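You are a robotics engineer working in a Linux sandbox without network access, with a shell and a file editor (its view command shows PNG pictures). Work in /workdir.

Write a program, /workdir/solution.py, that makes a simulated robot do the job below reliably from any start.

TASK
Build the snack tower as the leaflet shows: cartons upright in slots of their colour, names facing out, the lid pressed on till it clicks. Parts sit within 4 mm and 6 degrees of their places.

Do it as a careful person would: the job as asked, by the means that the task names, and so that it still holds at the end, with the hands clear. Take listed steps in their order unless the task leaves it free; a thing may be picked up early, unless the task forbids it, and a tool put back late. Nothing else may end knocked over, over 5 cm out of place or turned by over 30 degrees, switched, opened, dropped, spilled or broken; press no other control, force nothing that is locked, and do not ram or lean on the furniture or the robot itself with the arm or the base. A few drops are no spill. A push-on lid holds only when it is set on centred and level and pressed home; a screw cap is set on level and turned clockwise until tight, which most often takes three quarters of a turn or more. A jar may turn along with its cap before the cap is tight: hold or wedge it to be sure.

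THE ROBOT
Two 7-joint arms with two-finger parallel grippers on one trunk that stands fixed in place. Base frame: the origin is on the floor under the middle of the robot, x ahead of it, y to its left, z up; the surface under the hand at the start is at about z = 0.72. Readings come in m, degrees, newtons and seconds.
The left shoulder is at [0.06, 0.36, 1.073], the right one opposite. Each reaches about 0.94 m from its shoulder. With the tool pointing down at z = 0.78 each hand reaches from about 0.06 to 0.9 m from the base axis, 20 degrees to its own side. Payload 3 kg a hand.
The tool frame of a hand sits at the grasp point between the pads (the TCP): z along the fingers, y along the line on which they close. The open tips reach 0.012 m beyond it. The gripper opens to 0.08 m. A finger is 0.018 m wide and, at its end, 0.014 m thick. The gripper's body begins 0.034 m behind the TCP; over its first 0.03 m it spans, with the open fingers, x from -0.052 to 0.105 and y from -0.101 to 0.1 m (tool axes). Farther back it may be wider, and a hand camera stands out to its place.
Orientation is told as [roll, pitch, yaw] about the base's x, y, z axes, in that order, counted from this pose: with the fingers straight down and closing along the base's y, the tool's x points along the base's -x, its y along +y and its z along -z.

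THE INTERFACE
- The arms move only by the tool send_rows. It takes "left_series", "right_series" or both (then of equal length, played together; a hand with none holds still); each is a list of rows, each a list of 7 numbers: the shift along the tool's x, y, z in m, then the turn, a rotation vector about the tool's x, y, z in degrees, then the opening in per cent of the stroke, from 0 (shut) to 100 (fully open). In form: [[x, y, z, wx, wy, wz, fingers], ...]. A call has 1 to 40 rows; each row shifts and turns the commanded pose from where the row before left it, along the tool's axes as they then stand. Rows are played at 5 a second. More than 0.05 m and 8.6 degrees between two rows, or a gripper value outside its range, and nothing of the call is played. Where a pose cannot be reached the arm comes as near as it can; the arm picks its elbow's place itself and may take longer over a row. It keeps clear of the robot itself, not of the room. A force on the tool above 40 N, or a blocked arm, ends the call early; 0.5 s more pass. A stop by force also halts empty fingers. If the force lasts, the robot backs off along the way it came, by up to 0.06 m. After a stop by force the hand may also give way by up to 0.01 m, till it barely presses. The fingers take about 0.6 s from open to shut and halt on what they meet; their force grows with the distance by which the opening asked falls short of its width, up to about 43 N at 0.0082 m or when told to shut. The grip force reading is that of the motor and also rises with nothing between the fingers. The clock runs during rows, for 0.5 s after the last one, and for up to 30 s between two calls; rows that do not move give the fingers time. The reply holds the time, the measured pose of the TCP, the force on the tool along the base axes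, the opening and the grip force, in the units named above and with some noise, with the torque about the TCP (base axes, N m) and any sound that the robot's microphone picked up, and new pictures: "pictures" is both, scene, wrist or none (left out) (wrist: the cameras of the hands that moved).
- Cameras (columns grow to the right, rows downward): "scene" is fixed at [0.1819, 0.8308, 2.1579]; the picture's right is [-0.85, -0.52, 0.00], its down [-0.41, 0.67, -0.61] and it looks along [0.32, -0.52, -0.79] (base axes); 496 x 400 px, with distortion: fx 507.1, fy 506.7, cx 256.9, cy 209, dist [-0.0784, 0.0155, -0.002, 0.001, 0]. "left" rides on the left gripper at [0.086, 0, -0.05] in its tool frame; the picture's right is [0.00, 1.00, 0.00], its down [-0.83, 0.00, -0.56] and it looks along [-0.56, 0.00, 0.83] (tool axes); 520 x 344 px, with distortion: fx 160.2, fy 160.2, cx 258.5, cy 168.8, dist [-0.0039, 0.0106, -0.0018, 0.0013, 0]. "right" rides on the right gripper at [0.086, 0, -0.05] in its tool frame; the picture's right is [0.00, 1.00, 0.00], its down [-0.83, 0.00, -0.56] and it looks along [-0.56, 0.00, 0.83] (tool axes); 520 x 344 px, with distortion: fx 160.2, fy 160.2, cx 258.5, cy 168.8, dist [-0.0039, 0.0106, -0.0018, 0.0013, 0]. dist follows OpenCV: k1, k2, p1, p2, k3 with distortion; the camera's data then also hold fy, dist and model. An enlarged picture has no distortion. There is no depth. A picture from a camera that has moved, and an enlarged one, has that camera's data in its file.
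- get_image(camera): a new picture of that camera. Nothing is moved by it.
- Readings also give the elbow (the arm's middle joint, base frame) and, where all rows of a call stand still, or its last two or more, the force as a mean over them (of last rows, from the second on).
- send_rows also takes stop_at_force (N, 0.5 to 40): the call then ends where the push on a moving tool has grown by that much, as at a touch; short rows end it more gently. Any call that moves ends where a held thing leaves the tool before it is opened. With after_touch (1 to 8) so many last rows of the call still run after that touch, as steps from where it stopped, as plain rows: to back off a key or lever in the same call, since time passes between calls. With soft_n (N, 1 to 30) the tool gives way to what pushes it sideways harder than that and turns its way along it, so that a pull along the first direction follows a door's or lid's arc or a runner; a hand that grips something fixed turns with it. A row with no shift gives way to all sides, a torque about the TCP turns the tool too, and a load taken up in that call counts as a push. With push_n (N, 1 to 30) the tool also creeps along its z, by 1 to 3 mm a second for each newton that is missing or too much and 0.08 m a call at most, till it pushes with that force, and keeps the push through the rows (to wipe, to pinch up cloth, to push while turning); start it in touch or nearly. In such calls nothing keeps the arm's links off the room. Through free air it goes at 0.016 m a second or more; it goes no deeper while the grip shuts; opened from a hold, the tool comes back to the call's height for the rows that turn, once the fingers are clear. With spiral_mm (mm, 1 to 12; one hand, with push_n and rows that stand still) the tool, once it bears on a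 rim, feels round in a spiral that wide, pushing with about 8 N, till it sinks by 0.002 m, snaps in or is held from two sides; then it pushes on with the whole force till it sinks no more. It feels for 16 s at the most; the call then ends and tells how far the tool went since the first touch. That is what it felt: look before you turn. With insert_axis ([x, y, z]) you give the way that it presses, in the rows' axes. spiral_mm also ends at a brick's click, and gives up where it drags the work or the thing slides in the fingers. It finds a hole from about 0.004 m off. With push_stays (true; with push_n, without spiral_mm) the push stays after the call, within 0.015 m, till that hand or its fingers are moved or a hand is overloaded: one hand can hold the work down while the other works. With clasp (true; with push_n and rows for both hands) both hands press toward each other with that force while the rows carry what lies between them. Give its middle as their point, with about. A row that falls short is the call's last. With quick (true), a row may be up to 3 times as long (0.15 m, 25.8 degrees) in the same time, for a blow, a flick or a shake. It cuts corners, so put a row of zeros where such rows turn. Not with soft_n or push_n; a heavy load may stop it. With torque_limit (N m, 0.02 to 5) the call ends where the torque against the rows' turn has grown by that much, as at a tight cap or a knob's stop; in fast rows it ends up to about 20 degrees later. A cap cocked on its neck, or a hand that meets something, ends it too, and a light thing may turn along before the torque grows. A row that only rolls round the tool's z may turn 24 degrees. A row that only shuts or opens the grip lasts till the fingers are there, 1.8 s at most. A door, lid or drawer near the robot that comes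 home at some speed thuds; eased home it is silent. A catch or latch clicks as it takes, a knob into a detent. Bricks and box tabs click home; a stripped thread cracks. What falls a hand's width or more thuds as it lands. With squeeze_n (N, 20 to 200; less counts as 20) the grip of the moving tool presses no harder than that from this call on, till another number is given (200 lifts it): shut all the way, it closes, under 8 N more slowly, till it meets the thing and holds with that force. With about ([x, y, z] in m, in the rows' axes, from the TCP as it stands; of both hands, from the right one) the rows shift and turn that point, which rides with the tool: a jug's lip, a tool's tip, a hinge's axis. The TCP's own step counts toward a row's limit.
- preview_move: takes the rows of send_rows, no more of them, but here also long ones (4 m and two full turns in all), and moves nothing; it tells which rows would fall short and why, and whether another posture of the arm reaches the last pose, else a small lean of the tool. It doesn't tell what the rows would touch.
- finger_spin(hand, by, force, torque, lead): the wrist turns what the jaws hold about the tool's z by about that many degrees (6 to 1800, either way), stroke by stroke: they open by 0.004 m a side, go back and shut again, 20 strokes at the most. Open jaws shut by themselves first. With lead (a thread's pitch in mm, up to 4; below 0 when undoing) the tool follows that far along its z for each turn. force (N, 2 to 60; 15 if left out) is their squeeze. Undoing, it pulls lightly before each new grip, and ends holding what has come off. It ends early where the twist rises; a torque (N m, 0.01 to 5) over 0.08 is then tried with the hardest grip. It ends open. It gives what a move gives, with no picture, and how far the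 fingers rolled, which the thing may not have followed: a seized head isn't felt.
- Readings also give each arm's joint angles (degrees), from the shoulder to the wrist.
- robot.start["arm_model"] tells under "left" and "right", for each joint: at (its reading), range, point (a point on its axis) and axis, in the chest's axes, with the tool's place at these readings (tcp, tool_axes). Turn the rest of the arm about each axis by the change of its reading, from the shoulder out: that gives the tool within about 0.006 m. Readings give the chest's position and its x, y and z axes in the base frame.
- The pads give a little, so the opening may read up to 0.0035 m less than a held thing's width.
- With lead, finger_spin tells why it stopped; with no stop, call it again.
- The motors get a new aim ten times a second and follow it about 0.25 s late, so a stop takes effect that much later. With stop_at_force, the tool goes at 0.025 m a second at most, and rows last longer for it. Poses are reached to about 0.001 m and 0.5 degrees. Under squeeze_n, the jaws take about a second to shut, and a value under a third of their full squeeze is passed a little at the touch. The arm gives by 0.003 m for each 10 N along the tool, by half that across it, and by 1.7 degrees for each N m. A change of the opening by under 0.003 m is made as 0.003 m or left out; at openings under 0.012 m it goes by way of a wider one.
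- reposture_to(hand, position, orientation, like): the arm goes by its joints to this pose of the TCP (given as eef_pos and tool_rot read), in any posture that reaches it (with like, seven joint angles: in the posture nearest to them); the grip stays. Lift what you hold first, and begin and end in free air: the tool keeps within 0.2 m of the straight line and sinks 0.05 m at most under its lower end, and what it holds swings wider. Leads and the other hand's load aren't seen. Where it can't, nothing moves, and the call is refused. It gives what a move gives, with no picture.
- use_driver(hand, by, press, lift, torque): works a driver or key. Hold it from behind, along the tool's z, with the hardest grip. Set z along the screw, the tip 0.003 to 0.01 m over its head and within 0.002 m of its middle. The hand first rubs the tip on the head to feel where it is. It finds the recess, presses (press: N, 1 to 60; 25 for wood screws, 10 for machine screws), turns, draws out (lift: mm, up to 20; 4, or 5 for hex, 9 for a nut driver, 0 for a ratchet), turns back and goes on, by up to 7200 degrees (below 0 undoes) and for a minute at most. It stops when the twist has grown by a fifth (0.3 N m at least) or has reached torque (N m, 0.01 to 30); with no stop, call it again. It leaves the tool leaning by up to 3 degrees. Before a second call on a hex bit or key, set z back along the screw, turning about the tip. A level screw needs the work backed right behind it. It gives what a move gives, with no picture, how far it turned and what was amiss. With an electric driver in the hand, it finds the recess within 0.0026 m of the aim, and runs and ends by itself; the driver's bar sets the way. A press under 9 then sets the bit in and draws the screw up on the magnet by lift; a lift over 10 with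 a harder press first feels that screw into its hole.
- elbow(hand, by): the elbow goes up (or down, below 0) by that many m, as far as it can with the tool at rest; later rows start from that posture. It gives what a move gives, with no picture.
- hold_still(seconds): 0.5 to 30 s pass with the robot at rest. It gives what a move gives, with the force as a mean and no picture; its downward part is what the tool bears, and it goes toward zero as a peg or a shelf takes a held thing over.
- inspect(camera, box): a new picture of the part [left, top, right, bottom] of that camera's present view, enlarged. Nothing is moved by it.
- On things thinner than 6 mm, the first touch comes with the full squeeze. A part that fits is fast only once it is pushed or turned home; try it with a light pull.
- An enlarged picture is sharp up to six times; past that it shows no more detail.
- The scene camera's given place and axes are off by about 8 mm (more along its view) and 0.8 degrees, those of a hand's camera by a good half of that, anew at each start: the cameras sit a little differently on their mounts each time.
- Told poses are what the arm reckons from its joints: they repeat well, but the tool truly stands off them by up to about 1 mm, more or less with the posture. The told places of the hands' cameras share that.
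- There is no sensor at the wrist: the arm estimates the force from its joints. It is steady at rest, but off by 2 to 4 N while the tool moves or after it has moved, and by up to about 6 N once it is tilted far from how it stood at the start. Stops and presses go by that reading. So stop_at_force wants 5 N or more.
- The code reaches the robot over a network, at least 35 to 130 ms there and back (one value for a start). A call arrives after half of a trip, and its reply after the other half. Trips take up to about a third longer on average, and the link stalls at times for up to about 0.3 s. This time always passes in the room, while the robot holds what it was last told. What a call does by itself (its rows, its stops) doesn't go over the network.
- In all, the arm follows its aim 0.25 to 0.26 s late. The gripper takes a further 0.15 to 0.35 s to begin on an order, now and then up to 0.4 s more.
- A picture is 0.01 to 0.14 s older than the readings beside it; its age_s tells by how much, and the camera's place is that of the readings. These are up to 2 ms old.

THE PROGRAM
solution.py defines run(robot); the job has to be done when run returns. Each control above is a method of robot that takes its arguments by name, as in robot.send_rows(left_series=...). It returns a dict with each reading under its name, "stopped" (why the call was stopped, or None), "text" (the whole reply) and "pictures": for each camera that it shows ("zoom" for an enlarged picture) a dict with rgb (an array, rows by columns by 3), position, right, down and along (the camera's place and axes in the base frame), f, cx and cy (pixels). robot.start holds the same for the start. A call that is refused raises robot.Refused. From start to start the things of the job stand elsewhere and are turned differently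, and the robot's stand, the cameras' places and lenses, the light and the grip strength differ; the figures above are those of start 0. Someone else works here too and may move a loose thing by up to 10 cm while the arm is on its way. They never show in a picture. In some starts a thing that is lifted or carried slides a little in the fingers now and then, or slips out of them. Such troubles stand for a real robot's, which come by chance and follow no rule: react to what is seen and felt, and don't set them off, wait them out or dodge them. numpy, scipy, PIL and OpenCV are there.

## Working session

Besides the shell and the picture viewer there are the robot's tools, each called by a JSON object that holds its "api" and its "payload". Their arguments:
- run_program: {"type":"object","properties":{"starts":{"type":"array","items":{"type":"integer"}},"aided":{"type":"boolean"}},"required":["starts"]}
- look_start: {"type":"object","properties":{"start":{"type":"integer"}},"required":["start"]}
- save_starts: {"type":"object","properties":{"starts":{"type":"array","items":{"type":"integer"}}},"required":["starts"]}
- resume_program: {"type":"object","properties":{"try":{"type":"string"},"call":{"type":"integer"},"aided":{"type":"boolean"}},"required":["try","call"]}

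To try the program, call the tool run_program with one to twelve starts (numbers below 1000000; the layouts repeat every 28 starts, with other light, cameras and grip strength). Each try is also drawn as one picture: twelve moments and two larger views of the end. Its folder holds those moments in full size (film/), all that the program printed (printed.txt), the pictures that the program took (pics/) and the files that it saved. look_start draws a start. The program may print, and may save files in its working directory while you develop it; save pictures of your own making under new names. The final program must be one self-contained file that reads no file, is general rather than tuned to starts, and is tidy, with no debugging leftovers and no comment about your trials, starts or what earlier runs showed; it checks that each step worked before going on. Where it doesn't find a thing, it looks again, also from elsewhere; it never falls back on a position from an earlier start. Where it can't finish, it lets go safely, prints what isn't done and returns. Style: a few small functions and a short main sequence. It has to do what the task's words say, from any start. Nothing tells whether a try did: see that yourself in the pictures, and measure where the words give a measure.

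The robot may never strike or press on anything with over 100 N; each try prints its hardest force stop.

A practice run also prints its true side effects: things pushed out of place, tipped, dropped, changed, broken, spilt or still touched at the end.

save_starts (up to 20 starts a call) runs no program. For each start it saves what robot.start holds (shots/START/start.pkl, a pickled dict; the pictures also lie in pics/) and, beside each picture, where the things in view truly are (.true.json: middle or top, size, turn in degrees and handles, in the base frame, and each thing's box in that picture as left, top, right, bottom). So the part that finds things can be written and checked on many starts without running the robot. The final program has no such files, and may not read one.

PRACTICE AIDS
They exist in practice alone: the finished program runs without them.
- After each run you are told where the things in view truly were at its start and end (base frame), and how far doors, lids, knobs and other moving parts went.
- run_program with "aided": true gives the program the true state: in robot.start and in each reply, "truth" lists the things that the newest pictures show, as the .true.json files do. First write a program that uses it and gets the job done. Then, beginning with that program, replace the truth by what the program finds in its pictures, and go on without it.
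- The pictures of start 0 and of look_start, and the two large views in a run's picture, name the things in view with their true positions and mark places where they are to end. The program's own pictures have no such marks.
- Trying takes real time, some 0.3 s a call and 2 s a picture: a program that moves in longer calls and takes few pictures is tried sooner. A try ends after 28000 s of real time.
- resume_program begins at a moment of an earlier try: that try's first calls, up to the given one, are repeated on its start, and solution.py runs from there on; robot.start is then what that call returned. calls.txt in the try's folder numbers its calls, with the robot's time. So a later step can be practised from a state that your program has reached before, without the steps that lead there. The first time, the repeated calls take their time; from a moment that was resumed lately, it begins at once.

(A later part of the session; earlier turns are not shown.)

```bash
cd /workdir && cat src/60_job.py
```

```text
# ---------------------------------------------------------------- the job

HOVER = 0.045
SURE = 0.68  # a box whose outline shows less well in a survey may be lying or leaning
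OVERVIEW = [(0.52, 0.28, 0), (0.6, 0.06, 0), (0.75, 0.08, -150), (0.8, 0.3, -180)]  # x, y, yaw of the left hand
ANYTHING = [(frame(), (4, 4, 0, 0.99))]  # the space in which things on the table may be
IN_HAND = np.array([0.002, 0.001, 0.004, 0.01, 0.06, 0.03])
SUNK = np.array([0.0003, 0.001, 0.005, 0.01, 0.005, 0.03])  # a flat part shows either that it sank in the fingers
SWUNG = np.array([0.002, 0.001, 0.0005, 0.01, 0.04, 0.03])  # or, once a touch has told its height, that it swung
PIVOTED = np.array([0.003, 0.002, 0.003, 0.03, 0.15, 0.03])  # one that lay may hang askew
IN_SEAT = np.array([0.002, 0.002, 0.0005, 0.02, 0.02, 0.08])
TRIES = [(0, 0), (0, 0), (0.002, 0), (-0.002, 0), (0, 0.002), (0, -0.002), (0.004, 0), (-0.004, 0)]


class Job:
    def __init__(self, robot):
        self.arms = {side: Arm(robot, name) for name, side in SIDES.items()}
        self.scene, self.missing, self.moves = None, [], 0
        self.doubted = []  # places where a part seemed to be missing

    def solids(self, *but):
        return self.scene.solids(*but) if self.scene else ANYTHING

    def call_up(self, side):
        """The arm of that side, with the other one out of its way."""
        other = self.arms[-side]
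        if apart(other.aim, other.home)[0] > 0.02:
            other.travel(other.home, self.solids())
        return self.arms[side]

    # ------------------------------------------------------------ looking

    def overview(self, shift=0.0):
        views = []
        for side in sorted(self.arms, key=lambda side: -apart(self.arms[side].aim, self.arms[side].home)[0]):
            arm = self.call_up(side)
            if arm.aim[2, 3] < 0.99:
                arm.travel(within_reach(side, [raised(arm.aim, 0.99 - arm.aim[2, 3])])[0], self.solids())
            arm.opening = 0.08
            for x, y, yaw in OVERVIEW:
                arm.travel(frame(x - abs(shift) / 2, side * (y + shift), 1.04, side * yaw) @ DOWN, ANYTHING)
                views.append(arm.look())
            arm.grey = table_grey(views[-len(OVERVIEW):]) if arm.grey is None else arm.grey
        return views

    def calibrate(self, views):
        """Finds the large tier, and by it how the cameras truly sit."""
        arms = list(self.arms.values())
        for tier, _ in candidates(views, "large tier", 5, [], *MARKS["large tier"][1:]):
            if fit(views, tier, [], scope=0.008, arms=arms) > 0.5:
                return tier
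            for arm in arms:
                arm.mount = np.eye(4)
        return None

    def first_survey(self):
        views, parts = [], []
        for shift in (0, 0.08, -0.08):
            views += self.overview(shift)
            if parts or (parts := [tier] if (tier := self.calibrate(views)) else []):
                if not complete(views, parts):
                    break
        else:
            raise Stuck("not found: " + ", ".join(complete(views, parts) if parts else ["large tier"]))
        self.scene = Scene(parts)
        tier = self.scene.one("large tier")
        parts.append(Part("stand", raised(self.scene.one("topper").pose, -0.006)))
        for side in (views[-1].arm.side, -views[-1].arm.side):
            arm = self.call_up(side)
            for yaw in (-140, -60, 20):
                pose = frame(*tier.pose[:2, 3], 0.94, side * yaw) @ DOWN @ frame(x=-0.03)
                pose = within_reach(side, [pose], 0.01)[0]
                if clearance(side, pose[None], arm.balls(), self.solids())[0] > 0.02:
                    arm.travel(pose, self.solids())
                    views.append(arm.look())
        share = fit(views, tier, solids_of(parts, tier), arms=list(self.arms.values()))
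        face_bow(views, tier, solids_of(parts, tier))
        if share < 0.6 or self.update(views):
            self.survey()

    def update(self, views):
        """Measures every part anew, and searches for those that have left their places; names the missing."""
        scene, parts, tier = self.scene, self.scene.parts, self.scene.one("large tier")
        if not self.confirm(views, tier):
            if not (found := find(views, tier.kind, 1, [])):
                return [tier.kind]
            face_bow(views, found[0], solids_of(scene.loose()))
            scene.shift(tier, found[0].pose)
        parts[:] = [part for part in parts if part.kind not in STEPS or (
            self.confirm(views, part, SURE) if part.seat is None else not self.likeness(views, part)[0] < 0.3)]
        for kind in complete(views, parts, SURE):
            parts += find_fallen(views, kind, solids_of(parts), scene.ground) if kind in BOXES else []
        missing = complete(views, parts)
        for part in scene.loose():
            if part.kind == "topper":
                scene.one("stand").pose = upright(part.pose, TABLE)
            if part.kind in CARTONS and not part.fallen():
                read_print(views, part, solids_of(parts))
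        return missing

    def survey(self):
        """Looks from more and more places till all parts are found, or fallen ones that may hide the rest."""
        views = []
        for shift in (0, 0.08, -0.08):
            views += self.overview(shift)
            self.missing = self.update(views)
            if not self.missing or self.scene.fallen() and "topper" not in self.missing:
                return
        raise Stuck("not found: " + ", ".join(self.missing))

    def likeness(self, views, part, slack=ON_TABLE, scope=0.003):
        """How well the views bear out the part about where it was, and the pose that they show."""
        trial = copy(part)
        return match(views, trial, solids_of(self.scene.parts, part), slack, scope), trial.pose

    def confirm(self, views, part, least=0.5):
        """Whether the part is still about where it was; if so, its pose is refined."""
        share, pose = self.likeness(views, part, LEANING if part.kind == "topper" else ON_TABLE)
        if part.kind in CARTONS and not part.fallen() and share < 0.85:  # its long edges also fit where it has moved along them
            others = solids_of(self.scene.parts, part)
            if any(match(views, Part(part.kind, pose @ frame(x=x / 100)), others) > share + 0.12 for x in (-3, -2, -1, 1, 2, 3)):
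                return False
        if share > max(least, 0.55):
            self.scene.shift(part, pose)
        return not share <= least

    def doubt(self, part):
        """Raises Surprise for a part that a view missed, unless a survey has since found it in that very place."""
        if all(apart(part.pose, place)[0] > 0.005 for place in self.doubted):
            self.doubted.append(part.pose)
            raise Surprise(f"the {part.kind} is not where it was")

    def check_around(self, view, *but):
        """Looks whether the parts near the hand are still where they were."""
        for part in self.scene.loose(ORDER[:-1]):
            if part not in but and apart(part.pose, view.told)[0] < 0.33:
                if self.likeness([view], part, ON_TABLE / 5, 0.002)[0] < 0.25:
                    self.doubt(part)

    def vantage(self, arm, poses, points, otherwise):
        """Of the poses that the arm can take, the first from which it sees most of the points."""
        poses, solids = np.array(poses), self.solids(arm.load)
        poses = poses[np.isfinite(strain(arm.side, poses)) & (clearance(arm.side, poses, arm.balls(), solids) > 0.012)]
        seen = []
        for pose in poses:
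            load = Part(arm.load.kind, pose @ inv(arm.hold)).solids() if arm.load else []
            seen.append(arm.view_from(pose).shows(points, solids + load).mean())
        return next((pose for pose, share in zip(poses, seen) if share >= 0.8 * max(seen)), otherwise)

    def looks_at(self, arm, part, pose, from_sides=False):
        """The view of the part from this pose, or else, as always for the flat topper, views from both sides of it."""
        views = []
        for aside in (0.045, -0.045) if from_sides or part.kind == "topper" else ():
            poses = [raised(pose, rise) @ frame(y=aside) for rise in (0, 0.03, 0.06)]
            arm.travel(self.vantage(arm, poses, part.pose[None, :3, 3] + 0.11 * UP, pose), self.solids())
            views.append(arm.look())
        arm.travel(pose, self.solids())
        return views or [arm.look()]

    def study(self, part):
        """Reads a carton's print from close by; tells whether that worked."""
        width, depth, _, height = SHAPES[part.kind][0]
        spots = np.array(list(product((-0.3 * width, 0.3 * width), [-depth / 2], (0.25 * height, 0.6 * height))))
        for pose in sorted((part.pose, part.pose @ frame(yaw=180)), key=lambda pose: pose[2, 1]) * 2:
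            face = apply(pose, spots)
            front = frame(*face.mean(0)[:2], TABLE, np.degrees(np.arctan2(-pose[0, 1], pose[1, 1])))
            poses = [front @ frame(x, -out, z, 90 + yaw) @ DOWN for z in (0.14, 0.18, 0.24) for out in (0.03, 0.08, -0.04)
                     for x in (0, -0.05, 0.05) for yaw in (0, 50, -50, 180)]
            arm = self.call_up(1 if part.pose[1, 3] > -0.05 else -1)
            arm.travel(self.vantage(arm, poses, face, arm.aim), self.solids())
            view = arm.look(face.mean(0))
            if not self.confirm([view], part):
                self.doubt(part)
            if read_print([view], part, self.solids()):
                return True
        return False

    # ------------------------------------------------------------ handling

    def reach_for(self, move):
        """Comes over the part, measures it once more and goes down around it."""
        arm, part = self.call_up(move.grip.side), move.part
        arm.opening = move.grip.width + PICK_PLAY * (part.kind != "large tier")
        hover = raised(part.pose @ move.grip.hold, HOVER)
        views = self.looks_at(arm, part, hover)
        if not (self.confirm(views, part) or self.confirm(views + self.looks_at(arm, part, hover, True), part)):
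            self.doubt(part)
        self.check_around(views[-1], part)
        goal = part.pose @ move.grip.hold
        arm.slide(raised(goal, HOVER))
        if not arm.slide(goal, 0.005, stop_at_force=8):
            arm.slide(raised(arm.aim, HOVER))
            raise Surprise(f"the hand met something on its way to the {part.kind}")
        return arm

    def slide_tier(self, move):
        """Spreads the fingers in the large tier's socket and draws it over the table."""
        arm, tier = self.reach_for(move), move.part
        arm.fingers(0.012, squeeze_n=200)
        arm.slide(move.end @ move.grip.hold, 0.005, stop_at_force=25)
        arm.fingers(0)
        tier.pose = upright(arm.pose() @ inv(move.grip.hold), TABLE)
        arm.slide(raised(arm.aim, 0.09))
        if not fit([arm.look()], tier, solids_of(self.scene.parts, tier), scope=0.007) > 0.6:
            raise Surprise("the large tier did not follow")

    def take(self, move):
        arm, part, hold = self.reach_for(move), move.part, move.grip.hold
        arm.grasp(part.kind, move.grip.width)
        if part.kind in BOXES and arm.gap() < move.grip.width - 0.003:  # the fingers have turned it square
            hold = frame(*hold[:3, 3], -wrap(yaw_of(hold @ DOWN), 90)) @ frame(*-hold[:3, 3]) @ hold
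        arm.load, arm.hold, arm.way_back = part, hold, move._replace(end=part.pose)
        part.read &= not (part.kind in CARTONS and part.fallen())
        if not arm.holds():
            raise Surprise(f"the fingers missed the {part.kind}")
        return arm

    def measure_load(self, arm, slack=SUNK):
        """Looks how the part sits in the fingers."""
        part, view = arm.load, arm.look()
        if not arm.holds():
            raise Surprise(f"the {part.kind} slipped out")
        slack = slack if part.kind in (*CARTONS, "topper") or slack is PIVOTED else IN_HAND
        if fit([view], part, solids_of(self.scene.parts, part), slack, 0.005, upright(arm.pose() @ DOWN, arm.pose()[2, 3]),
               give=0.001 * (part.kind in CARTONS)) > 0.55:
            arm.hold = inv(part.pose) @ arm.pose()
        part.pose = arm.pose() @ inv(arm.hold)
        return view

    def put_down(self, arm, move, wary=True):
        """Sets the part on the table."""
        part, goal = move.part, move.end @ move.grip.hold
        slack = PIVOTED if part.fallen() else SUNK
        arm.travel(raised(goal, 0.03), self.solids(part))
        view = self.measure_load(arm, slack)
        if wary:
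            self.check_around(view, part)
        end = move.end if part.fallen() else upright(goal @ inv(arm.hold), move.end[2, 3])
        arm.slide(raised(end @ arm.hold, 0.025))
        arm.slide(raised(end @ arm.hold, -0.0005), 0.004, stop_at_force=6)
        self.let_go(arm, move.grip.width + PICK_PLAY)
        part.pose = end
        if not self.confirm([arm.look()], part) and wary:
            raise Surprise(f"the {part.kind} is not where it was set down")

    def bring(self, arm, move):
        """Carries the part over its seat, and measures both."""
        part = move.part
        holder, depth = self.scene.one(STEPS[part.kind][0]), STEPS[part.kind][2]
        pose = raised(move.end @ arm.hold, SHAPES[part.kind][0][3] + 0.008 if part.kind in CARTONS else depth + 0.035)
        if part.kind in ("small tier", "lid"):  # they hide what is under them
            poses = [frame(yaw=turn) @ frame(x=out) @ frame(yaw=-turn) @ raised(pose, rise) for out in (0, 0.09, 0.13)
                     for rise in (0, 0.03) for turn in range(0, 360, 30) if out or not turn]
            pose = self.vantage(arm, poses, apply(holder.pose, outline(holder)[0][:, 0]), pose)
        arm.travel(pose, self.solids(part))
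        if not self.confirm([self.measure_load(arm)], holder, 0.35):
            self.doubt(holder)

    def insert(self, arm, holder, seat, depth):
        """Lowers the part into its seat by feel; returns how much it stops short."""
        part = arm.load
        goal = holder.pose @ seat @ arm.hold
        arm.travel(raised(goal, max(arm.aim[2, 3] - goal[2, 3], depth + 0.008)), self.solids(part))
        arm.slide(raised(goal, depth + 0.015), 0.005, stop_at_force=8)
        for attempt, (x, y) in enumerate(TRIES):
            view = self.measure_load(arm, SWUNG if attempt else SUNK)
            if part.kind == "topper":
                self.confirm([view], holder)
            goal = holder.pose @ seat @ frame(x, y) @ arm.hold
            arm.slide(raised(goal, depth + 0.005), 0.005, stop_at_force=8)
            arm.slide(raised(goal, {"lid": 0.001, "topper": -0.002}.get(part.kind, 0)), 0.003, stop_at_force=6)
            short = arm.pose()[2, 3] - goal[2, 3]
            if short < max(depth - 0.005, 0.0045):
                return short
            early = short - depth + 0.0015
            arm.hold = raised(arm.hold, early - np.clip(early, -0.002, 0.002))
            arm.slide(raised(arm.aim, 0.008))
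        raise Surprise(f"the {part.kind} did not go in")

    def press(self, arm, goal):
        """Presses the lid harder and harder till it clicks."""
        rest, arm.heard = arm.force(), ""
        for depth in np.arange(0, 0.016, 0.001):
            arm.play([raised(goal, -depth)] * 2)
            if "snap" in arm.heard or arm.force() - rest > 31:
                break
        arm.slide(goal)
        if "snap" not in arm.heard:
            raise Stuck("the lid did not click")

    def put_in(self, arm, move):
        """Sets the part into its seat in the tower, and looks whether it sits right."""
        part, grip = move.part, move.grip
        holder_kind, seats, depth = STEPS[part.kind]
        holder = self.scene.one(holder_kind)
        seat = inv(holder.pose) @ move.end
        self.bring(arm, move)
        short = self.insert(arm, holder, seat, depth)
        if not arm.holds():
            raise Surprise(f"the {part.kind} slipped out")
        if part.kind == "lid":
            self.press(arm, holder.pose @ seat @ arm.hold)
        elif short > 0.002:  # it sticks half way: let it sink by itself, and set it straight
            arm.fingers(grip.width + RELEASE_PLAY)
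            arm.slide(holder.pose @ seat @ grip.hold, 0.004, stop_at_force=6)
            arm.grasp(part.kind, grip.width)
        self.let_go(arm, grip.width + RELEASE_PLAY)
        part.pose, part.seat = holder.pose @ seats[move.seat], move.seat
        share, pose = self.likeness(self.looks_at(arm, part, arm.aim), part, IN_SEAT)
        off, angle = apart(part.pose, pose)
        if share < 0.4 or off > 0.004 or angle > 6:
            raise Surprise(f"the {part.kind} does not sit right")

    def let_go(self, arm, opening):
        arm.load.pose = arm.pose() @ inv(arm.hold)
        arm.load = None
        arm.fingers(opening)
        arm.slide(raised(arm.aim, HOVER), 0.01)

    def carry_out(self, move):
        self.moves += 1
        if move.cost == np.inf or self.moves > 60:
            raise Stuck("no way to move the next part")
        arm = self.take(move)
        (self.put_down if move.seat is None else self.put_in)(arm, move)

    def empty_hands(self):
        """Stands what a hand still holds back where it came from."""
        for arm in self.arms.values():
            if arm.load and arm.holds():
                self.put_down(arm, arm.way_back, wary=False)
            arm.load = None

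    # ------------------------------------------------------------ the steps

    def stand_up(self):
        while fallen := self.scene.fallen():
            for part in fallen:
                if not part.read:
                    self.study(part)
            self.carry_out(cheapest(map(self.scene.stand_up, fallen)))
        if self.missing:
            raise Surprise("still missing: " + ", ".join(self.missing))

    def place_tier(self):
        move, in_way = self.scene.tier_move()
        for part in in_way:
            self.carry_out(self.scene.aside(part, None, move.end, move.part.solids()))
        if move.part:
            self.slide_tier(move)

    def fill(self, kind):
        while self.scene.open_seats(kind):
            if not all(part.read or self.study(part) for part in self.scene.loose([kind])):
                raise Surprise(f"the print on a {kind} carton can't be read")
            self.carry_out(self.scene.rescue(kind) or self.scene.next_move(kind))

    def build(self):
        """Takes the leaflet's steps; after a surprise it looks at everything anew and goes on."""
        for attempt in range(10):
            try:
                if attempt:
                    self.empty_hands()
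                    self.survey()
                self.stand_up()
                if len(self.scene.built()) == 1:
                    self.place_tier()
                for kind in STEPS:
                    self.fill(kind)
                return
            except Surprise as surprise:
                print("Looking again:", surprise)
        raise Stuck("too much went wrong")

    def withdraw(self):
        """Lets go of what the hands hold and takes them clear of the table."""
        for _ in range(3):
            with suppress(Surprise):
                self.empty_hands()
                for arm in self.arms.values():
                    arm.travel(arm.home, self.solids())
                return

    def undone(self):
        seated = [part.kind for part in self.scene.built()] if self.scene else []
        return [kind for kind, (_, seats, _) in STEPS.items() if seated.count(kind) < len(seats)]


def run(robot):
    job = Job(robot)
    try:
        job.first_survey()
        job.build()
    except (Stuck, Surprise, robot.Refused) as reason:
        print("Stopped:", reason)
    job.withdraw()
    print("Not in place: " + ", ".join(job.undone()) if job.undone() else "The tower is built.")
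```

```bash
cd /workdir && cat src/10_geometry.py src/30_reach.py; ls runs | tail -30; cat dev/gaps.py
```

```text
"""Builds the snack tower of the leaflet.

The hand cameras find the parts by colour and measure them by their edges. Each part is
gripped so that both its place on the table and its seat are in reach and clear of the rest,
measured again in the fingers, set in by feel and looked at once more.
"""
from collections import namedtuple
from contextlib import suppress
from copy import copy
from functools import cache
from itertools import permutations, product

import cv2
import numpy as np
from scipy.ndimage import gaussian_filter1d
from scipy.spatial.transform import Rotation

# ---------------------------------------------------------------- geometry (metres, degrees)

TABLE = 0.72
UP = np.array([0.0, 0.0, 1.0])
DOWN = np.diag([-1.0, 1.0, -1.0, 1.0])


def frame(x=0.0, y=0.0, z=0.0, yaw=0.0, pitch=0.0, roll=0.0):
    pose = np.eye(4)
    pose[:3, :3] = Rotation.from_euler("xyz", [roll, pitch, yaw], degrees=True).as_matrix()
    pose[:3, 3] = x, y, z
    return pose


def nudge(change):
    """The pose of a shift followed by a rotation vector in radians."""
    pose = np.eye(4)
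    pose[:3, :3] = Rotation.from_rotvec(change[3:]).as_matrix()
    pose[:3, 3] = change[:3]
    return pose


def change_of(pose):
    return np.r_[pose[:3, 3], Rotation.from_matrix(pose[:3, :3]).as_rotvec()]


def inv(pose):
    return np.linalg.inv(pose)


def apply(pose, points):
    """Points (n, 3) carried by one pose or by each of a stack of poses."""
    return points @ np.swapaxes(pose[..., :3, :3], -1, -2) + pose[..., None, :3, 3]


def unit(vectors):
    return vectors / np.maximum(np.linalg.norm(vectors, axis=-1, keepdims=True), 1e-12)


def dot(a, b):
    return (a * b).sum(-1, keepdims=True)


def raised(pose, height):
    return frame(z=height) @ pose


def yaw_of(pose):
    return np.degrees(np.arctan2(pose[1, 0] - pose[0, 1], pose[0, 0] + pose[1, 1]))


def upright(pose, height):
    return frame(*pose[:2, 3], height, yaw_of(pose))


def wrap(angle, period=360):
    return (angle + period / 2) % period - period / 2


def apart(a, b):
    """Distance and angle between two poses."""
    step = inv(a) @ b
    return np.linalg.norm(step[:3, 3]), np.degrees(Rotation.from_matrix(step[:3, :3]).magnitude())


def distance(points, solids):
    """Signed distance of points from the nearest solid; a solid without depth is a cylinder."""
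    nearest = np.ones(points.shape[:-1])
    for pose, (width, depth, bottom, top) in solids:
        x, y, z = np.moveaxis((points - pose[:3, 3]) @ pose[:3, :3], -1, 0)
        out = [np.maximum(bottom - z, z - top)]
        out += [abs(x) - width / 2, abs(y) - depth / 2] if depth else [np.hypot(x, y) - width / 2]
        outside = np.sqrt(sum(np.maximum(d, 0) ** 2 for d in out))
        nearest = np.minimum(nearest, outside + np.minimum(np.maximum.reduce(out), 0))
    return nearest


# ---------------------------------------------------------------- the kit
# A part's frame stands in the middle of its foot; its name, or the tier's bow, faces along -y.

CARTONS = ("yellow", "green", "purple")
BOXES = (*CARTONS, "column")
SHAPES = {  # solids as width, depth (None: round), bottom, top
    "large tier": [(0.184, None, 0, 0.022)],
    "yellow": [(0.052, 0.020, 0, 0.088)],
    "green": [(0.052, 0.020, 0, 0.088)],
    "column": [(0.036, 0.036, 0, 0.090), (0.022, 0.022, 0.090, 0.103)],
    "small tier": [(0.124, None, 0, 0.022), (0.026, None, 0.022, 0.078), (0.015, None, 0.078, 0.085)],
    "purple": [(0.038, 0.016, 0, 0.070)],
    "lid": [(0.108, None, 0, 0.012), (0.024, None, 0.012, 0.036)],
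    "topper": [(0.0044, None, 0, 0.050)],
    "stand": [(0.036, 0.036, 0, 0.025)],
    "rack": [(0.28, 0.085, 0, 0.034)],
    "leaflet": [],
}
OFF_CENTRE = {
    "large tier": [(frame(y=-0.1), (0.058, 0.022, 0, 0.022))],
    "rack": [(frame(0.06 * i - 0.004, 0.0225 if i % 2 else -0.0225), shape) for i in range(-2, 3)
             for shape in ((0.008, 0.008, 0, 0.1), (0.007, 0.068, 0.098, 0.254))],
    "topper": [(frame(z=0.078, roll=90), (0.062, None, -0.001, 0.001))],
    "leaflet": [(frame(roll=-36), (0.43, 0.012, 0, 0.335))],
}
LARGE_SLOTS = [frame(yaw=yaw) @ frame(y=-0.065, z=0.006) for yaw in range(0, 360, 60)]
SMALL_SLOTS = [frame(yaw=yaw) @ frame(y=-0.039, z=0.006) for yaw in range(0, 360, 90)]
STEPS = {  # in the leaflet's order: what holds the part, its seats there, how deep it goes in
    "yellow": ("large tier", LARGE_SLOTS[0::2], 0.016),
    "green": ("large tier", LARGE_SLOTS[1::2], 0.016),
    "column": ("large tier", [frame(z=0.006)], 0.016),
    "small tier": ("column", [frame(z=0.090)], 0.013),
    "purple": ("small tier", SMALL_SLOTS, 0.016),
    "lid": ("small tier", [frame(z=0.078)], 0.007),
    "topper": ("lid", [frame(z=0.0115)], 0.0245),
}
SYMMETRY = {"column": 4, "small tier": 4, "lid": 8, "topper": 2}
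GRIPS = {  # height of the grip, width between the pads for each turn of the hand, greatest tilt
    "large tier": (0.023, dict.fromkeys(range(0, 360, 90), 0.0), 20),  # shut fingers in its socket
    "yellow": (0.076, {0: 0.020, 90: 0.052, 180: 0.020, 270: 0.052}, 40),
    "green": (0.076, {0: 0.020, 90: 0.052, 180: 0.020, 270: 0.052}, 40),
    "column": (0.079, dict.fromkeys(range(0, 360, 90), 0.036), 40),
    "small tier": (0.062, dict.fromkeys(range(0, 360, 15), 0.026), 30),
    "purple": (0.059, {0: 0.016, 90: 0.038, 180: 0.016, 270: 0.038}, 40),
    "lid": (0.029, dict.fromkeys(range(0, 360, 15), 0.024), 30),
    "topper": (0.090, {0: 0.002, 180: 0.002}, 40),
}


class Part:
    def __init__(self, kind, pose):
        self.kind, self.pose = kind, pose
        self.seat = None  # the number of its seat once it is in the tower
        self.read = kind not in CARTONS  # whether its print has told which way round it is

    def fallen(self):
        return self.pose[2, 2] < 0.9

    def solids(self):
        return [(self.pose, shape) for shape in SHAPES[self.kind]] + [
            (self.pose @ pose, shape) for pose, shape in OFF_CENTRE.get(self.kind, [])]


def solids_of(parts, *but):
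    return [solid for part in parts if part not in but for solid in part.solids()]


# ---------------------------------------------------------------- reach and clearance

SIDES = {"left": 1, "right": -1}
UPPER_ARM, FOREARM, WRIST_OFFSET, HAND_LENGTH = 0.3266, 0.3928, 0.088, 0.207
LONGEST = 0.713  # from shoulder to wrist with the elbow still a little bent
FOREARM_RADII = 0.055, 0.055, 0.08, 0.07, 0.07
HAND = np.array([  # balls that fill the hand: x, y, z, radius
    *product((-0.006, 0.006), np.linspace(-0.088, 0.088, 14), [-0.0475], [0.0135]),
    *product([0], np.linspace(-0.083, 0.083, 10), (-0.07, -0.096), [0.021]),
    *product([0], (-0.03, 0, 0.03), [-0.092], [0.031]),
    *product([-0.039], (-0.004, 0.004), (-0.056, -0.07), [0.014]),
    *product((0.088, 0.098), [0], (-0.06, -0.069), [0.0135]),
    *[(x, 0, 0.44 * x - 0.105, 0.009) for x in (0.04, 0.052, 0.064, 0.076)],
    *[(0.03 * np.cos(a), 0.03 * np.sin(a), -0.124, 0.016) for a in np.arange(8) * np.pi / 4],
    *product([0], [0], (-0.15, -0.18, -0.21, -0.25), [0.047]),
    *product([0], (0.05, 0.07), [-0.133], [0.023]), *product([0], (-0.06, -0.08), [-0.12], [0.011])])
FINGERS = np.array([(x, side * y, z, r) for x in (-0.003, 0.003) for side in (-1, 1) for y, z, r in (
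    (0.007, 0.005, 0.007), (0.009, -0.004, 0.0085), (0.014, -0.015, 0.0095), (0.018, -0.026, 0.0095))])


def hand_balls(opening):
    spread = np.r_[np.zeros(len(HAND)), np.sign(FINGERS[:, 1]) / 2][:, None] * [0, 1, 0, 0]
    return np.vstack([HAND, FINGERS]) + np.multiply.outer(opening, spread)


def posture(side, poses):
    """For tool poses, with the elbow up: wrist, elbow, spare reach, spare joint travel, last joint."""
    side = np.asarray(side)[..., None]
    shoulder = [0.06, 0, 1.073] + side * [0, 0.36, 0]
    axis = poses[..., :3, 2]
    knuckle = poses[..., :3, 3] - HAND_LENGTH * axis
    forearm = unit(knuckle - shoulder)
    for _ in range(6):
        offset = unit(forearm - dot(forearm, axis) * axis)
        wrist = knuckle - WRIST_OFFSET * offset
        span = np.linalg.norm(wrist - shoulder, axis=-1, keepdims=True)
        out = (wrist - shoulder) / span
        over = unit(UP - dot(UP, out) * out)
        along = (span ** 2 + UPPER_ARM ** 2 - FOREARM ** 2) / (2 * span)
        rise = np.sqrt(np.maximum(UPPER_ARM ** 2 - along ** 2, 0.002))
        slope = np.arctan2(rise, span - along) + np.radians(12.1)
        forearm = np.cos(slope) * out - np.sin(slope) * over
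    roll = np.degrees(np.arccos(np.clip(dot(unit(np.cross(axis, forearm)), np.cross(over, -out)), -1, 1)))
    bend = np.degrees(np.arccos(np.clip(dot(forearm, axis), -1, 1)))
    spin = np.degrees(np.arctan2(-side * dot(offset, poses[..., :3, 1]), -dot(offset, poses[..., :3, 0])))
    spin = wrap(spin + 45)
    travel = np.minimum.reduce([100 - roll, bend, 164 - abs(spin)])
    return wrist, shoulder + along * out + rise * over, LONGEST - span[..., 0], travel[..., 0], spin[..., 0]


def clearance(side, poses, balls, solids, enough=0.03):
    """Least gap between the solids and the forearm or the balls that ride with the tool."""
    wrist, elbow = posture(side, poses)[:2]
    across = 0.045 * unit(np.cross(poses[:, :3, 2], elbow - wrist))
    forearm = [wrist + across, wrist - across] + [wrist + t * (elbow - wrist) for t in (0.2, 0.4, 0.6)]
    centres = np.concatenate([apply(poses, balls[..., :3]), np.stack(forearm, 1)], 1)
    radii = np.broadcast_to(np.r_[balls.reshape(-1, *balls.shape[-2:])[0, :, 3], FOREARM_RADII], centres.shape[:2])
    x, y, z = np.ascontiguousarray(np.moveaxis(centres, -1, 0), np.float32)
    reach = np.float32(radii + enough)
    lowest, gaps = z - reach, np.full(radii.shape, enough)
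    for pose, (width, depth, bottom, top) in solids:
        spread = np.hypot(width, depth or 0) / 2
        slant = np.hypot(*pose[:2, 2])
        near = lowest < pose[2, 3] + top + slant * spread
        near &= (x - pose[0, 3]) ** 2 + (y - pose[1, 3]) ** 2 < (reach + spread + slant * top) ** 2
        if near.any():
            gap = distance(centres[near], [(pose, (width, depth, bottom, top))]) - radii[near]
            gaps[near] = np.minimum(gaps[near], gap)
    return gaps.min(1)


def strain(side, poses):
    """Cost of poses near the end of the reach or of a joint, across the body or far tilted; infinite if beyond."""
    wrist, _, reach, travel, _ = posture(side, poses)
    cost = sum(np.maximum(excess, 0) for excess in (1 - reach / 0.01, 2 - travel / 20, -3 * side * wrist[..., 1],
                                                    11 + 20 * poses[..., 2, 2]))
    return np.where((reach < 0) | (travel < 15), np.inf, cost)


def efforts(grips, places, play, solids):
    """For each place of a part and each grip, the cost of coming straight down to it, or infinity."""
    poses = np.array(places)[:, None] @ grips.hold
    sides, widths = [np.broadcast_to(values, poses.shape[:2]) for values in (grips.side, grips.width)]
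    cost = np.maximum(strain(sides, poses), strain(sides, raised(poses, 0.09))) + grips.cost / 2
    gap = np.where(np.isfinite(cost), 0.014, 0)
    for height in (0, 0.025, 0.06):
        free = gap > 0.0015
        if free.any():
            balls = hand_balls(widths[free] + play)
            gap[free] = np.minimum(gap[free], clearance(sides[free], raised(poses[free], height), balls, solids, 0.014))
    return cost + np.where(gap > 0.0015, 4 * (1 - gap / 0.014) ** 2, np.inf)


026_start59
027_start56
028_start56
029_start56
030_start57
030_start58
030_start61
030_start62
030_start63
030_start66
031_start57
031_start58
031_start61
031_start63
032_start56
032_start59
032_start64
032_start67
033_start84
033_start85
033_start86
033_start87
033_start88
033_start89
033_start90
033_start91
033_start92
033_start93
033_start94
033_start95
import sys,re,glob
for r in sys.argv[1:]:
    o=[];k=None
    for l in open(f'{r}/log.txt'):
        w=l.split()
        if w[1:2]==['take']: k=(w[2],w[9] if len(w)>9 else '',w[6])
        if ' view ' in l: g=float(re.search(r'gap ([0-9.]+)',l)[1])
        if 'crack' in l.split('heard')[-1][:12] and 'heard' in l: o.append('CRACK')
        if 'fit measure_load' in l and k:
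            if k[0][0] in 'ygp': o.append('%s%s%s:%.1f'%(k[0][0],k[1][1:],'L' if k[2]=='1' else 'R',g*1000))
            k=None
    print(r.split('/')[-1],*o)
```

```bash
cd /workdir && ls runs/033_start87; sed -n 90,125p runs/033_start87/calls.txt | cut -c1-260; cat dev/trace.py; cat dev/grip_test.py
```

```text
calls.txt
film
film.png
log.pkl
log.txt
pics
printed.txt
solution.py
90 194.5 s send_rows
91 196.9 s send_rows
92 198.0 s send_rows
93 199.8 s send_rows
94 200.5 s send_rows
95 200.6 s inspect
96 208.1 s send_rows
97 215.3 s send_rows
98 215.3 s inspect
99 216.4 s send_rows
100 218.9 s send_rows
101 220.5 s send_rows
102 221.7 s send_rows
103 226.5 s send_rows
104 226.5 s inspect
105 227.6 s send_rows
106 231.1 s send_rows
107 231.2 s inspect
108 232.3 s send_rows
109 234.7 s send_rows
110 235.9 s send_rows
111 237.6 s send_rows
112 238.4 s send_rows
113 238.4 s inspect
114 246.7 s send_rows
115 246.7 s inspect
116 247.7 s send_rows
117 250.5 s send_rows
118 252.2 s send_rows
119 253.5 s send_rows
120 261.4 s send_rows
121 261.5 s inspect
122 262.5 s send_rows
123 266.1 s send_rows
124 266.1 s inspect
125 267.3 s send_rows


# ======== development logger
import pickle, time, traceback
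_F=open('log.txt','w');_V=[];_T={};_R=[None]
_KIND={'large':'large tier','yellow':'yellow','green':'green','gold':'column','small':'small tier','purple':'purple','round':'lid','pink':'topper'}
def _log(*a): print('%6.1f'%_R[0].clock,*a,file=_F,flush=True)
def _p(P):
    t=np.degrees(np.arccos(np.clip(abs(P[2,2]),0,1)))
    return '(%.4f %.4f %.4f y%.1f t%.1f)'%(*P[:3,3],yaw_of(P),t)
def _d(a,b):
    s=inv(a)@b;return '[%.1f %.1f %.1f | %.1f %.1f %.1f]'%(*(s[:3,3]*1000),*Rotation.from_matrix(s[:3,:3]).as_rotvec(degrees=True))
class _Robot:
    def __init__(s,r): s.r=r;s.Refused=r.Refused;s.start=r.start;s.clock=0;s.truth=None;s.n=0;s.seen=[];s.pos={n:np.zeros(3) for n in SIDES}
    def __getattr__(s,k):
        def call(**kw):
            r=getattr(s.r,k)(**kw);s.clock=r.get('clock',s.clock);s.n+=1
            s.pos={n:r.get(n+'_eef_pos',s.pos[n]) for n in SIDES}
            if r.get('truth'):
                s.truth=r['truth'];job=_T.get('job')
                for t in s.truth:
                    if t['name'].split()[0] not in _KIND: continue
                    c=np.array(t['centre']);old=[o for n,o in s.seen if n==t['name']]
                    if not old or min(np.linalg.norm(c-o) for o in old)>.004:
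                        s.seen.append((t['name'],c))
                        if s.n>18 and c[2]<.79 and min(np.linalg.norm(np.array(r.get(n+'_eef_pos',s.pos[n]))-c) for n in SIDES)>.1 and (c[2]<.765 or t.get('tilt')):
                            _log('MOVED call',s.n,t['name'],t['centre'],t['yaw'],'tilt',t.get('tilt'))
            if k=='elbow': _log('    elbow',kw['hand'],r[kw['hand']+'_elbow'],r[kw['hand']+'_joint angles'])
            if k=='reposture_to': _log('REPOSTURE',kw['hand'],r['stopped'])
            if k=='send_rows':
                n='left' if 'left_series' in kw else 'right'
                if r[n+'_joint angles'][3]<34: _log('    STRETCHED',n,r[n+'_joint angles'])
                if r['stopped'] or r.get('heard') or abs(np.array(r[n+'_ft_force'])).max()>6: _log('    !call',s.n,n,'stopped:',r['stopped'],'heard:',r.get('heard'),'F',r[n+'_ft_force'],r[n+'_eef_pos'],'gap',r[n+'_finger_gap'])
            return r
        return call
_look=Arm.look
def _look2(self,*a,**k):
    v=_look(self,*a,**k);v.n=len(_V)
    _V.append(dict(arm=self.name,rgb=v.rgb.astype(np.uint8),told=v.told,focal=v.focal,middle=v.middle,tool=self.pose(),gap=self.gap(),mount=self.mount,truth=_R[0].truth,call=_R[0].n,
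        parts=[(p.kind,p.pose,p.seat) for p in _T['job'].scene.parts] if _T['job'].scene else []))
    _log('  view',v.n,'call',_R[0].n,self.name,_p(self.pose()@DOWN),'gap',self.gap(),'elb %.0f'%(1000*np.linalg.norm(posture(self.side,self.pose())[1]-self.reply[self.name+'_elbow'])),'aimerr',_d(self.aim,self.pose()));return v
Arm.look=_look2
def _err(part):
    tr=''
    if _R[0].truth and part.kind in ORDER:
        c=apply(part.pose,np.array([[0,-.009*(part.kind=='large tier'),(SHAPES[part.kind][-1][3] if part.kind!='topper' else .109)/2]]))[0]
        T=[t for t in _R[0].truth if _KIND.get(t['name'].split()[0])==part.kind]
        if T: t=min(T,key=lambda t:np.linalg.norm(t['centre']-c));tr='ERR %s yaw %.0f tilt %s/%.0f'%(((c-t['centre'])*1000).round(1),wrap(yaw_of(part.pose)-t['yaw']),t.get('tilt'),np.degrees(np.arccos(min(1,part.pose[2,2]))))
    return tr
_fit=fit
def fit(views,part,others,*a,**k):
    before=part.pose;r=_fit(views,part,others,*a,**k);who=[f.name for f in traceback.extract_stack(limit=5)[:-1] if f.name not in('match','likeness','<listcomp>')][-1]
    if who in('find_fallen','<genexpr>') or who=='check_around' and not r<.4 or len(views)>3 and r>.65 and who in('find','confirm','update'): return r
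    _log('    fit',who,part.kind,'%.2f'%r,_d(before,part.pose),_err(part));return r
_col=coloured
def coloured(views,points,colour,solids):
    r=_col(views,points,colour,solids)
    if r<.6 and len(points)==28 and len(views)<4: _log('    colour',colour,'%.2f'%r,len(views))
    return r
_ff=find_fallen
def find_fallen(views,kind,*a):
    r=_ff(views,kind,*a);_log('FALLEN',kind,*[_p(p.pose)+_err(p) for p in r]);return r
_ct=contrasts
def contrasts(views,part,*a):
    r=_ct(views,part,*a)
    if len(views)==1: _log('    contrasts',part.kind,r.round(2))
    return r
def _wrap(name):
    f=getattr(Job,name)
    def g(self,*a,**k):
        _T['job']=self;m=[x for x in a if isinstance(x,Move) and x.part]
        _log(name,*(['%s cost %.1f side %d tilt %.0f w%.0f'%(m[0].part.kind,m[0].cost,m[0].grip.side,np.degrees(np.arccos(min(1,-m[0].grip.hold[2,2]))),m[0].grip.width*1000),_p(m[0].part.pose),'->',m[0].seat,_p(m[0].end)] if m and name in('take','slide_tier') else []),'call',_R[0].n)
        try: return f(self,*a,**k)
        except (Surprise,Stuck) as e:
            if not getattr(e,'told',0): e.told=1;_log('RAISED',type(e).__name__,e)
            raise
    setattr(Job,name,g)
for _n in 'first_survey survey take slide_tier put_in put_down study stand_up press empty_hands withdraw'.split(): _wrap(_n)
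_ml=Job.measure_load
def _ml2(self,arm,*a,**k):
    h=arm.hold;v=_ml(self,arm,*a,**k);part=arm.load;P=arm.pose()@inv(arm.hold)
    _log('    hold change',_d(inv(h),inv(arm.hold)),_err(Part(part.kind,P)));return v
Job.measure_load=_ml2
_run=run
def run(robot):
    _R[0]=_Robot(robot);t=time.time()
    try: _run(_R[0])
    except Exception: _log(traceback.format_exc());print(traceback.format_exc()[-600:])
    print('real %.0fs cpu %.0fs views %d'%(time.time()-t,time.process_time(),len(_V)))
    for v in _V: v['rgb']=cv2.imencode('.jpg',v['rgb'],[1,97,cv2.IMWRITE_JPEG_SAMPLING_FACTOR,cv2.IMWRITE_JPEG_SAMPLING_FACTOR_444])[1]
    pickle.dump(dict(views=_V,grey={a.name:a.grey for a in _T['job'].arms.values()},mount={a.name:a.mount for a in _T['job'].arms.values()}),open('log.pkl','wb'))
def _run(robot):
    job=Job(robot);job.first_survey();sc=job.scene;done=[]
    for kinds,wide,short,opt in PLAN:
        ms=[]
        for p in sc.loose(kinds):
            if p not in done:
                g=grips(p.kind);g=g[(g.width>.03)==wide];c=efforts(g,[p.pose],PICK_PLAY,sc.solids(p))[0];ms.append(Move(c.min(),p,g[c.argmin()],p.pose))
        m=cheapest(ms)
        if m.cost==np.inf: print('none');continue
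        done.append(m.part);arm=job.reach_for(m);s='%s w%.0f'%(m.part.kind,m.grip.width*1000);n=arm.name
        for d in short:
            arm.fingers(m.grip.width-d/1000,**opt);r=arm.reply;s+='\n   -%.1f:'%d
            for i in range(4):
                s+=' %.1f/%.1f%s%s'%(r[n+'_finger_gap']*1000,r[n+'_grasp_force'],'!' if r['stopped'] else '',r.get('heard') or '');r=robot.hold_still(seconds=[.5,1,4,.5][i])
        print(s);arm.fingers(m.grip.width+PICK_PLAY);arm.slide(raised(arm.aim,HOVER))
    job.withdraw()
S=dict(squeeze_n=20);YG=('yellow','green')
PLAN=[(YG,True,[4.5],S),(YG,True,[3],S),(YG,True,[2],S),(YG,False,[4.5],S),(YG,False,[2.5],S),(YG,False,[1.5],S),(['purple'],True,[4.5],S),(['purple'],True,[2],S),(['purple'],False,[4.5],S),(['purple'],False,[2],S)]
```

```bash
cd /workdir && awk '$1>205 && $1<275' runs/033_start87/log.txt | cut -c1-220; python3 dev/gaps.py runs/033_*; cat runs/033_start87/printed.txt | head -30
```

```text
 215.3   view 29 call 98 right (0.6481 0.1022 0.8396 y68.0 t0.1) gap 0.0302 elb 7 aimerr [0.6 0.7 1.0 | 0.1 0.1 -0.3]
 215.3     fit confirm green 0.96 [1.0 0.1 0.0 | 0.0 0.0 -0.2] ERR [0.5 0.6 0. ] yaw -1 tilt 0/0
 221.7     !call 102 right stopped: None heard: crack F [-0.9, -0.2, 0.3] [0.6486, 0.1037, 0.7955] gap 0.0157
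 221.7 put_in call 102
 226.5   view 30 call 104 right (0.7596 -0.0306 0.8972 y176.6 t0.0) gap 0.0157 elb 37 aimerr [-0.2 0.1 0.6 | 0.0 0.0 0.2]
 226.5     fit measure_load green 0.96 [0.0 1.8 1.8 | 0.1 -0.0 -0.0] ERR [-0.5 -1.3  1. ] yaw -0 tilt 0/0
 226.5     hold change [0.0 1.8 1.8 | 0.1 -0.0 -0.0] ERR [-0.5 -1.3  1. ] yaw -0 tilt 0/0
 226.5     fit confirm large tier 0.89 [-0.7 0.4 0.0 | 0.0 0.0 0.1] ERR [ 0.2 -0.9  0. ] yaw -0 tilt 0/0
 231.1   view 31 call 107 right (0.7589 -0.0285 0.8316 y177.1 t0.0) gap 0.0157 elb 37 aimerr [-0.2 0.2 -0.3 | -0.0 -0.0 -0.1]
 231.1     fit measure_load green 0.96 [0.0 0.6 -1.3 | 0.1 0.1 -0.4] ERR [-1.2 -2.8  0.1] yaw -0 tilt 0/0
 231.1     hold change [0.0 0.6 -1.3 | 0.1 0.1 -0.4] ERR [-1.2 -2.8  0.1] yaw -0 tilt 0/0
 238.4   view 32 call 113 right (0.7590 -0.0278 0.8470 y177.6 t0.0) gap 0.0255 elb 38 aimerr [-0.2 -0.0 -0.0 | -0.0 0.0 -0.1]
 238.4     fit put_in green 0.74 [-0.4 -0.5 -0.2 | -0.3 0.4 0.4] ERR [-0.7 -1.8 -0.2] yaw 0 tilt 0/0
 238.4 take green cost 1.5 side -1 tilt 20 w20 (0.5838 0.0497 0.7200 y101.4 t0.0) -> 2 (0.6977 -0.1244 0.7260 y-63.1 t0.0) call 113
 246.7   view 33 call 115 right (0.5845 0.0501 0.8412 y-78.6 t19.8) gap 0.0316 elb 25 aimerr [0.3 0.6 -0.1 | 0.1 -0.2 -0.0]
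 246.7     fit confirm green 0.96 [-0.2 0.5 0.0 | 0.0 0.0 -1.2] ERR [ 0.4 -0.7  0. ] yaw -1 tilt 0/0
 253.5     !call 119 right stopped: None heard: crack F [-1.3, -0.4, 3.8] [0.5835, 0.05, 0.7973] gap 0.0151
 253.5 put_in call 119
 261.4   view 34 call 121 right (0.6975 -0.1249 0.8973 y117.1 t19.6) gap 0.0151 elb 8 aimerr [0.1 0.3 0.6 | 0.1 -0.3 -0.1]
 261.4     fit measure_load green 0.75 [-0.1 0.8 2.6 | 0.1 0.0 0.7] ERR [ 1.  -0.3  3.9] yaw 1 tilt 0/0
 261.4     hold change [-0.1 0.8 2.6 | 0.1 0.0 0.7] ERR [ 1.  -0.3  3.9] yaw 1 tilt 0/0
 261.4     fit confirm large tier 0.82 [-0.1 0.0 0.0 | 0.0 0.0 0.1] ERR [ 0.1 -0.9  0. ] yaw 0 tilt 0/0
 266.1   view 35 call 124 right (0.6969 -0.1254 0.8304 y116.6 t19.9) gap 0.0151 elb 15 aimerr [0.3 0.4 0.1 | -0.0 -0.1 -0.2]
 266.1     fit measure_load green 0.92 [-0.0 1.5 -0.5 | -0.4 -0.0 -0.1] ERR [2.9 0.8 3.5] yaw 0 tilt 0/1
 266.1     hold change [-0.0 1.5 -0.5 | -0.4 -0.0 -0.1] ERR [2.9 0.8 3.5] yaw 0 tilt 0/1
 269.6     !call 126 right stopped: stopped in row 8 (right hand): the force on the tool changed by as much as was asked; the commanded pose now lies on the row's line, as far along as the tool got heard: None F [-0.3, -
033_start84 y52R:49.8 y52L:49.3 y52R:50.1 g20L:18.3 g20L:18.6 g52L:49.9 g20R:18.1 p38R:37.4 p38R:37.4 p38R:37.4 p16R:15.8 p38R:38.1
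033_start85 y20L:19.2 y20L:19.2 y52L:50.2 g20L:19.2 g20L:19.2 g20R:19.2 p38R:37.4 p38R:37.4 p41R:40.1 p38R:37.4 p41R:40.6 p38R:37.4
033_start86 y20L:17.6 y20L:19.2 y52L:49.8 g20R:17.6 g20L:17.8 g20L:19.0 p38L:37.4 p38L:37.4 p38R:37.4 p31L:15.6 p38L:37.6
033_start87 y20R:18.0 y52R:49.3 y52L:49.3 y20L:17.7 CRACK g20R:15.7 CRACK g20R:15.1 g52L:49.0 g20L:17.4 g20L:17.7 g20L:17.7 g20L:17.7 g20L:17.7 g20L:17.7 g20L:17.7 g20L:17.7 g20L:17.7 g20L:17.7 g20L:17.7 g20L:17.7 g20L:17.7 CRACK g20L:15.7 g20L:12.2 g20L:12.2 g20L:11.9 g20L:11.9 g20L:12.2 g20L:11.9 g20L:12.2 g20L:11.9 g20L:11.9 g20L:12.2 g20L:12.2 g20L:12.2 g20L:12.2 g20L:12.2 g20L:11.9 g20L:11.9 g20L:12.2 g20L:11.9 g20L:12.2
033_start88 y52L:50.2 y52R:50.4 y52R:50.2 g20L:19.0 g20L:19.0 g20L:19.2 g20R:19.2 p38R:37.7 p38L:37.4 p38L:37.4 p41R:40.3 p38R:37.4
033_start89 y20L:18.9 y52R:49.9 y20R:18.6 g20L:18.2 g20R:18.4 g20R:18.4 p38R:37.3 p38L:37.3 p16L:15.6 p38L:37.5 p41R:40.5 p38R:37.3
033_start90 y20L:19.1 y20R:19.1 y52R:50.3 g20L:19.5 g20R:19.1 g20R:19.1 p38R:37.4 p38L:37.4 p38R:37.8 p38R:37.4
033_start91 y20L:19.2 y52L:50.2 y52R:50.2 g20L:19.2 g20R:19.2 g20R:19.0 p38R:37.4 p38R:37.4 p38L:37.4 p38R:37.4
033_start92 y20L:19.1 y20R:18.4 y52R:50.0 g20R:19.1 g20R:18.7 g20L:18.4 p38R:37.4 p38R:37.4 p16R:15.8 p38R:37.4 p40R:38.9 p38R:37.4
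033_start93 y20L:19.2 y20R:19.2 y20L:19.2 g20L:19.2 g20R:19.2 g20L:19.2 p38R:37.5 p38L:37.5 p38R:37.5 p40R:39.2 p38L:38.1
033_start94 y20L:19.1 y20R:18.7 y52R:50.0 g20L:19.1 g20L:18.7 g20R:19.1 p38L:37.4 p38L:37.4 p38R:37.4 p16R:15.8 p38R:37.4
033_start95 y52R:50.0 y52L:50.0 y20L:18.6 g20L:19.2 g20L:19.2 g20L:18.4 p38L:37.4 p38L:37.2 p38R:37.4 p16L:15.6 p38L:37.2
Looking again: the green is not where it was
Looking again: the green is not where it was set down
Looking again: the green is not where it was set down
Looking again: the green is not where it was set down
Looking again: the green is not where it was set down
Looking again: the green is not where it was set down
Looking again: the green is not where it was set down
Looking again: the green is not where it was set down
Looking again: the green is not where it was set down
Looking again: the green is not where it was set down
Stopped: too much went wrong
Not in place: green, column, small tier, purple, lid, topper
real 1399s cpu 114s views 226
```

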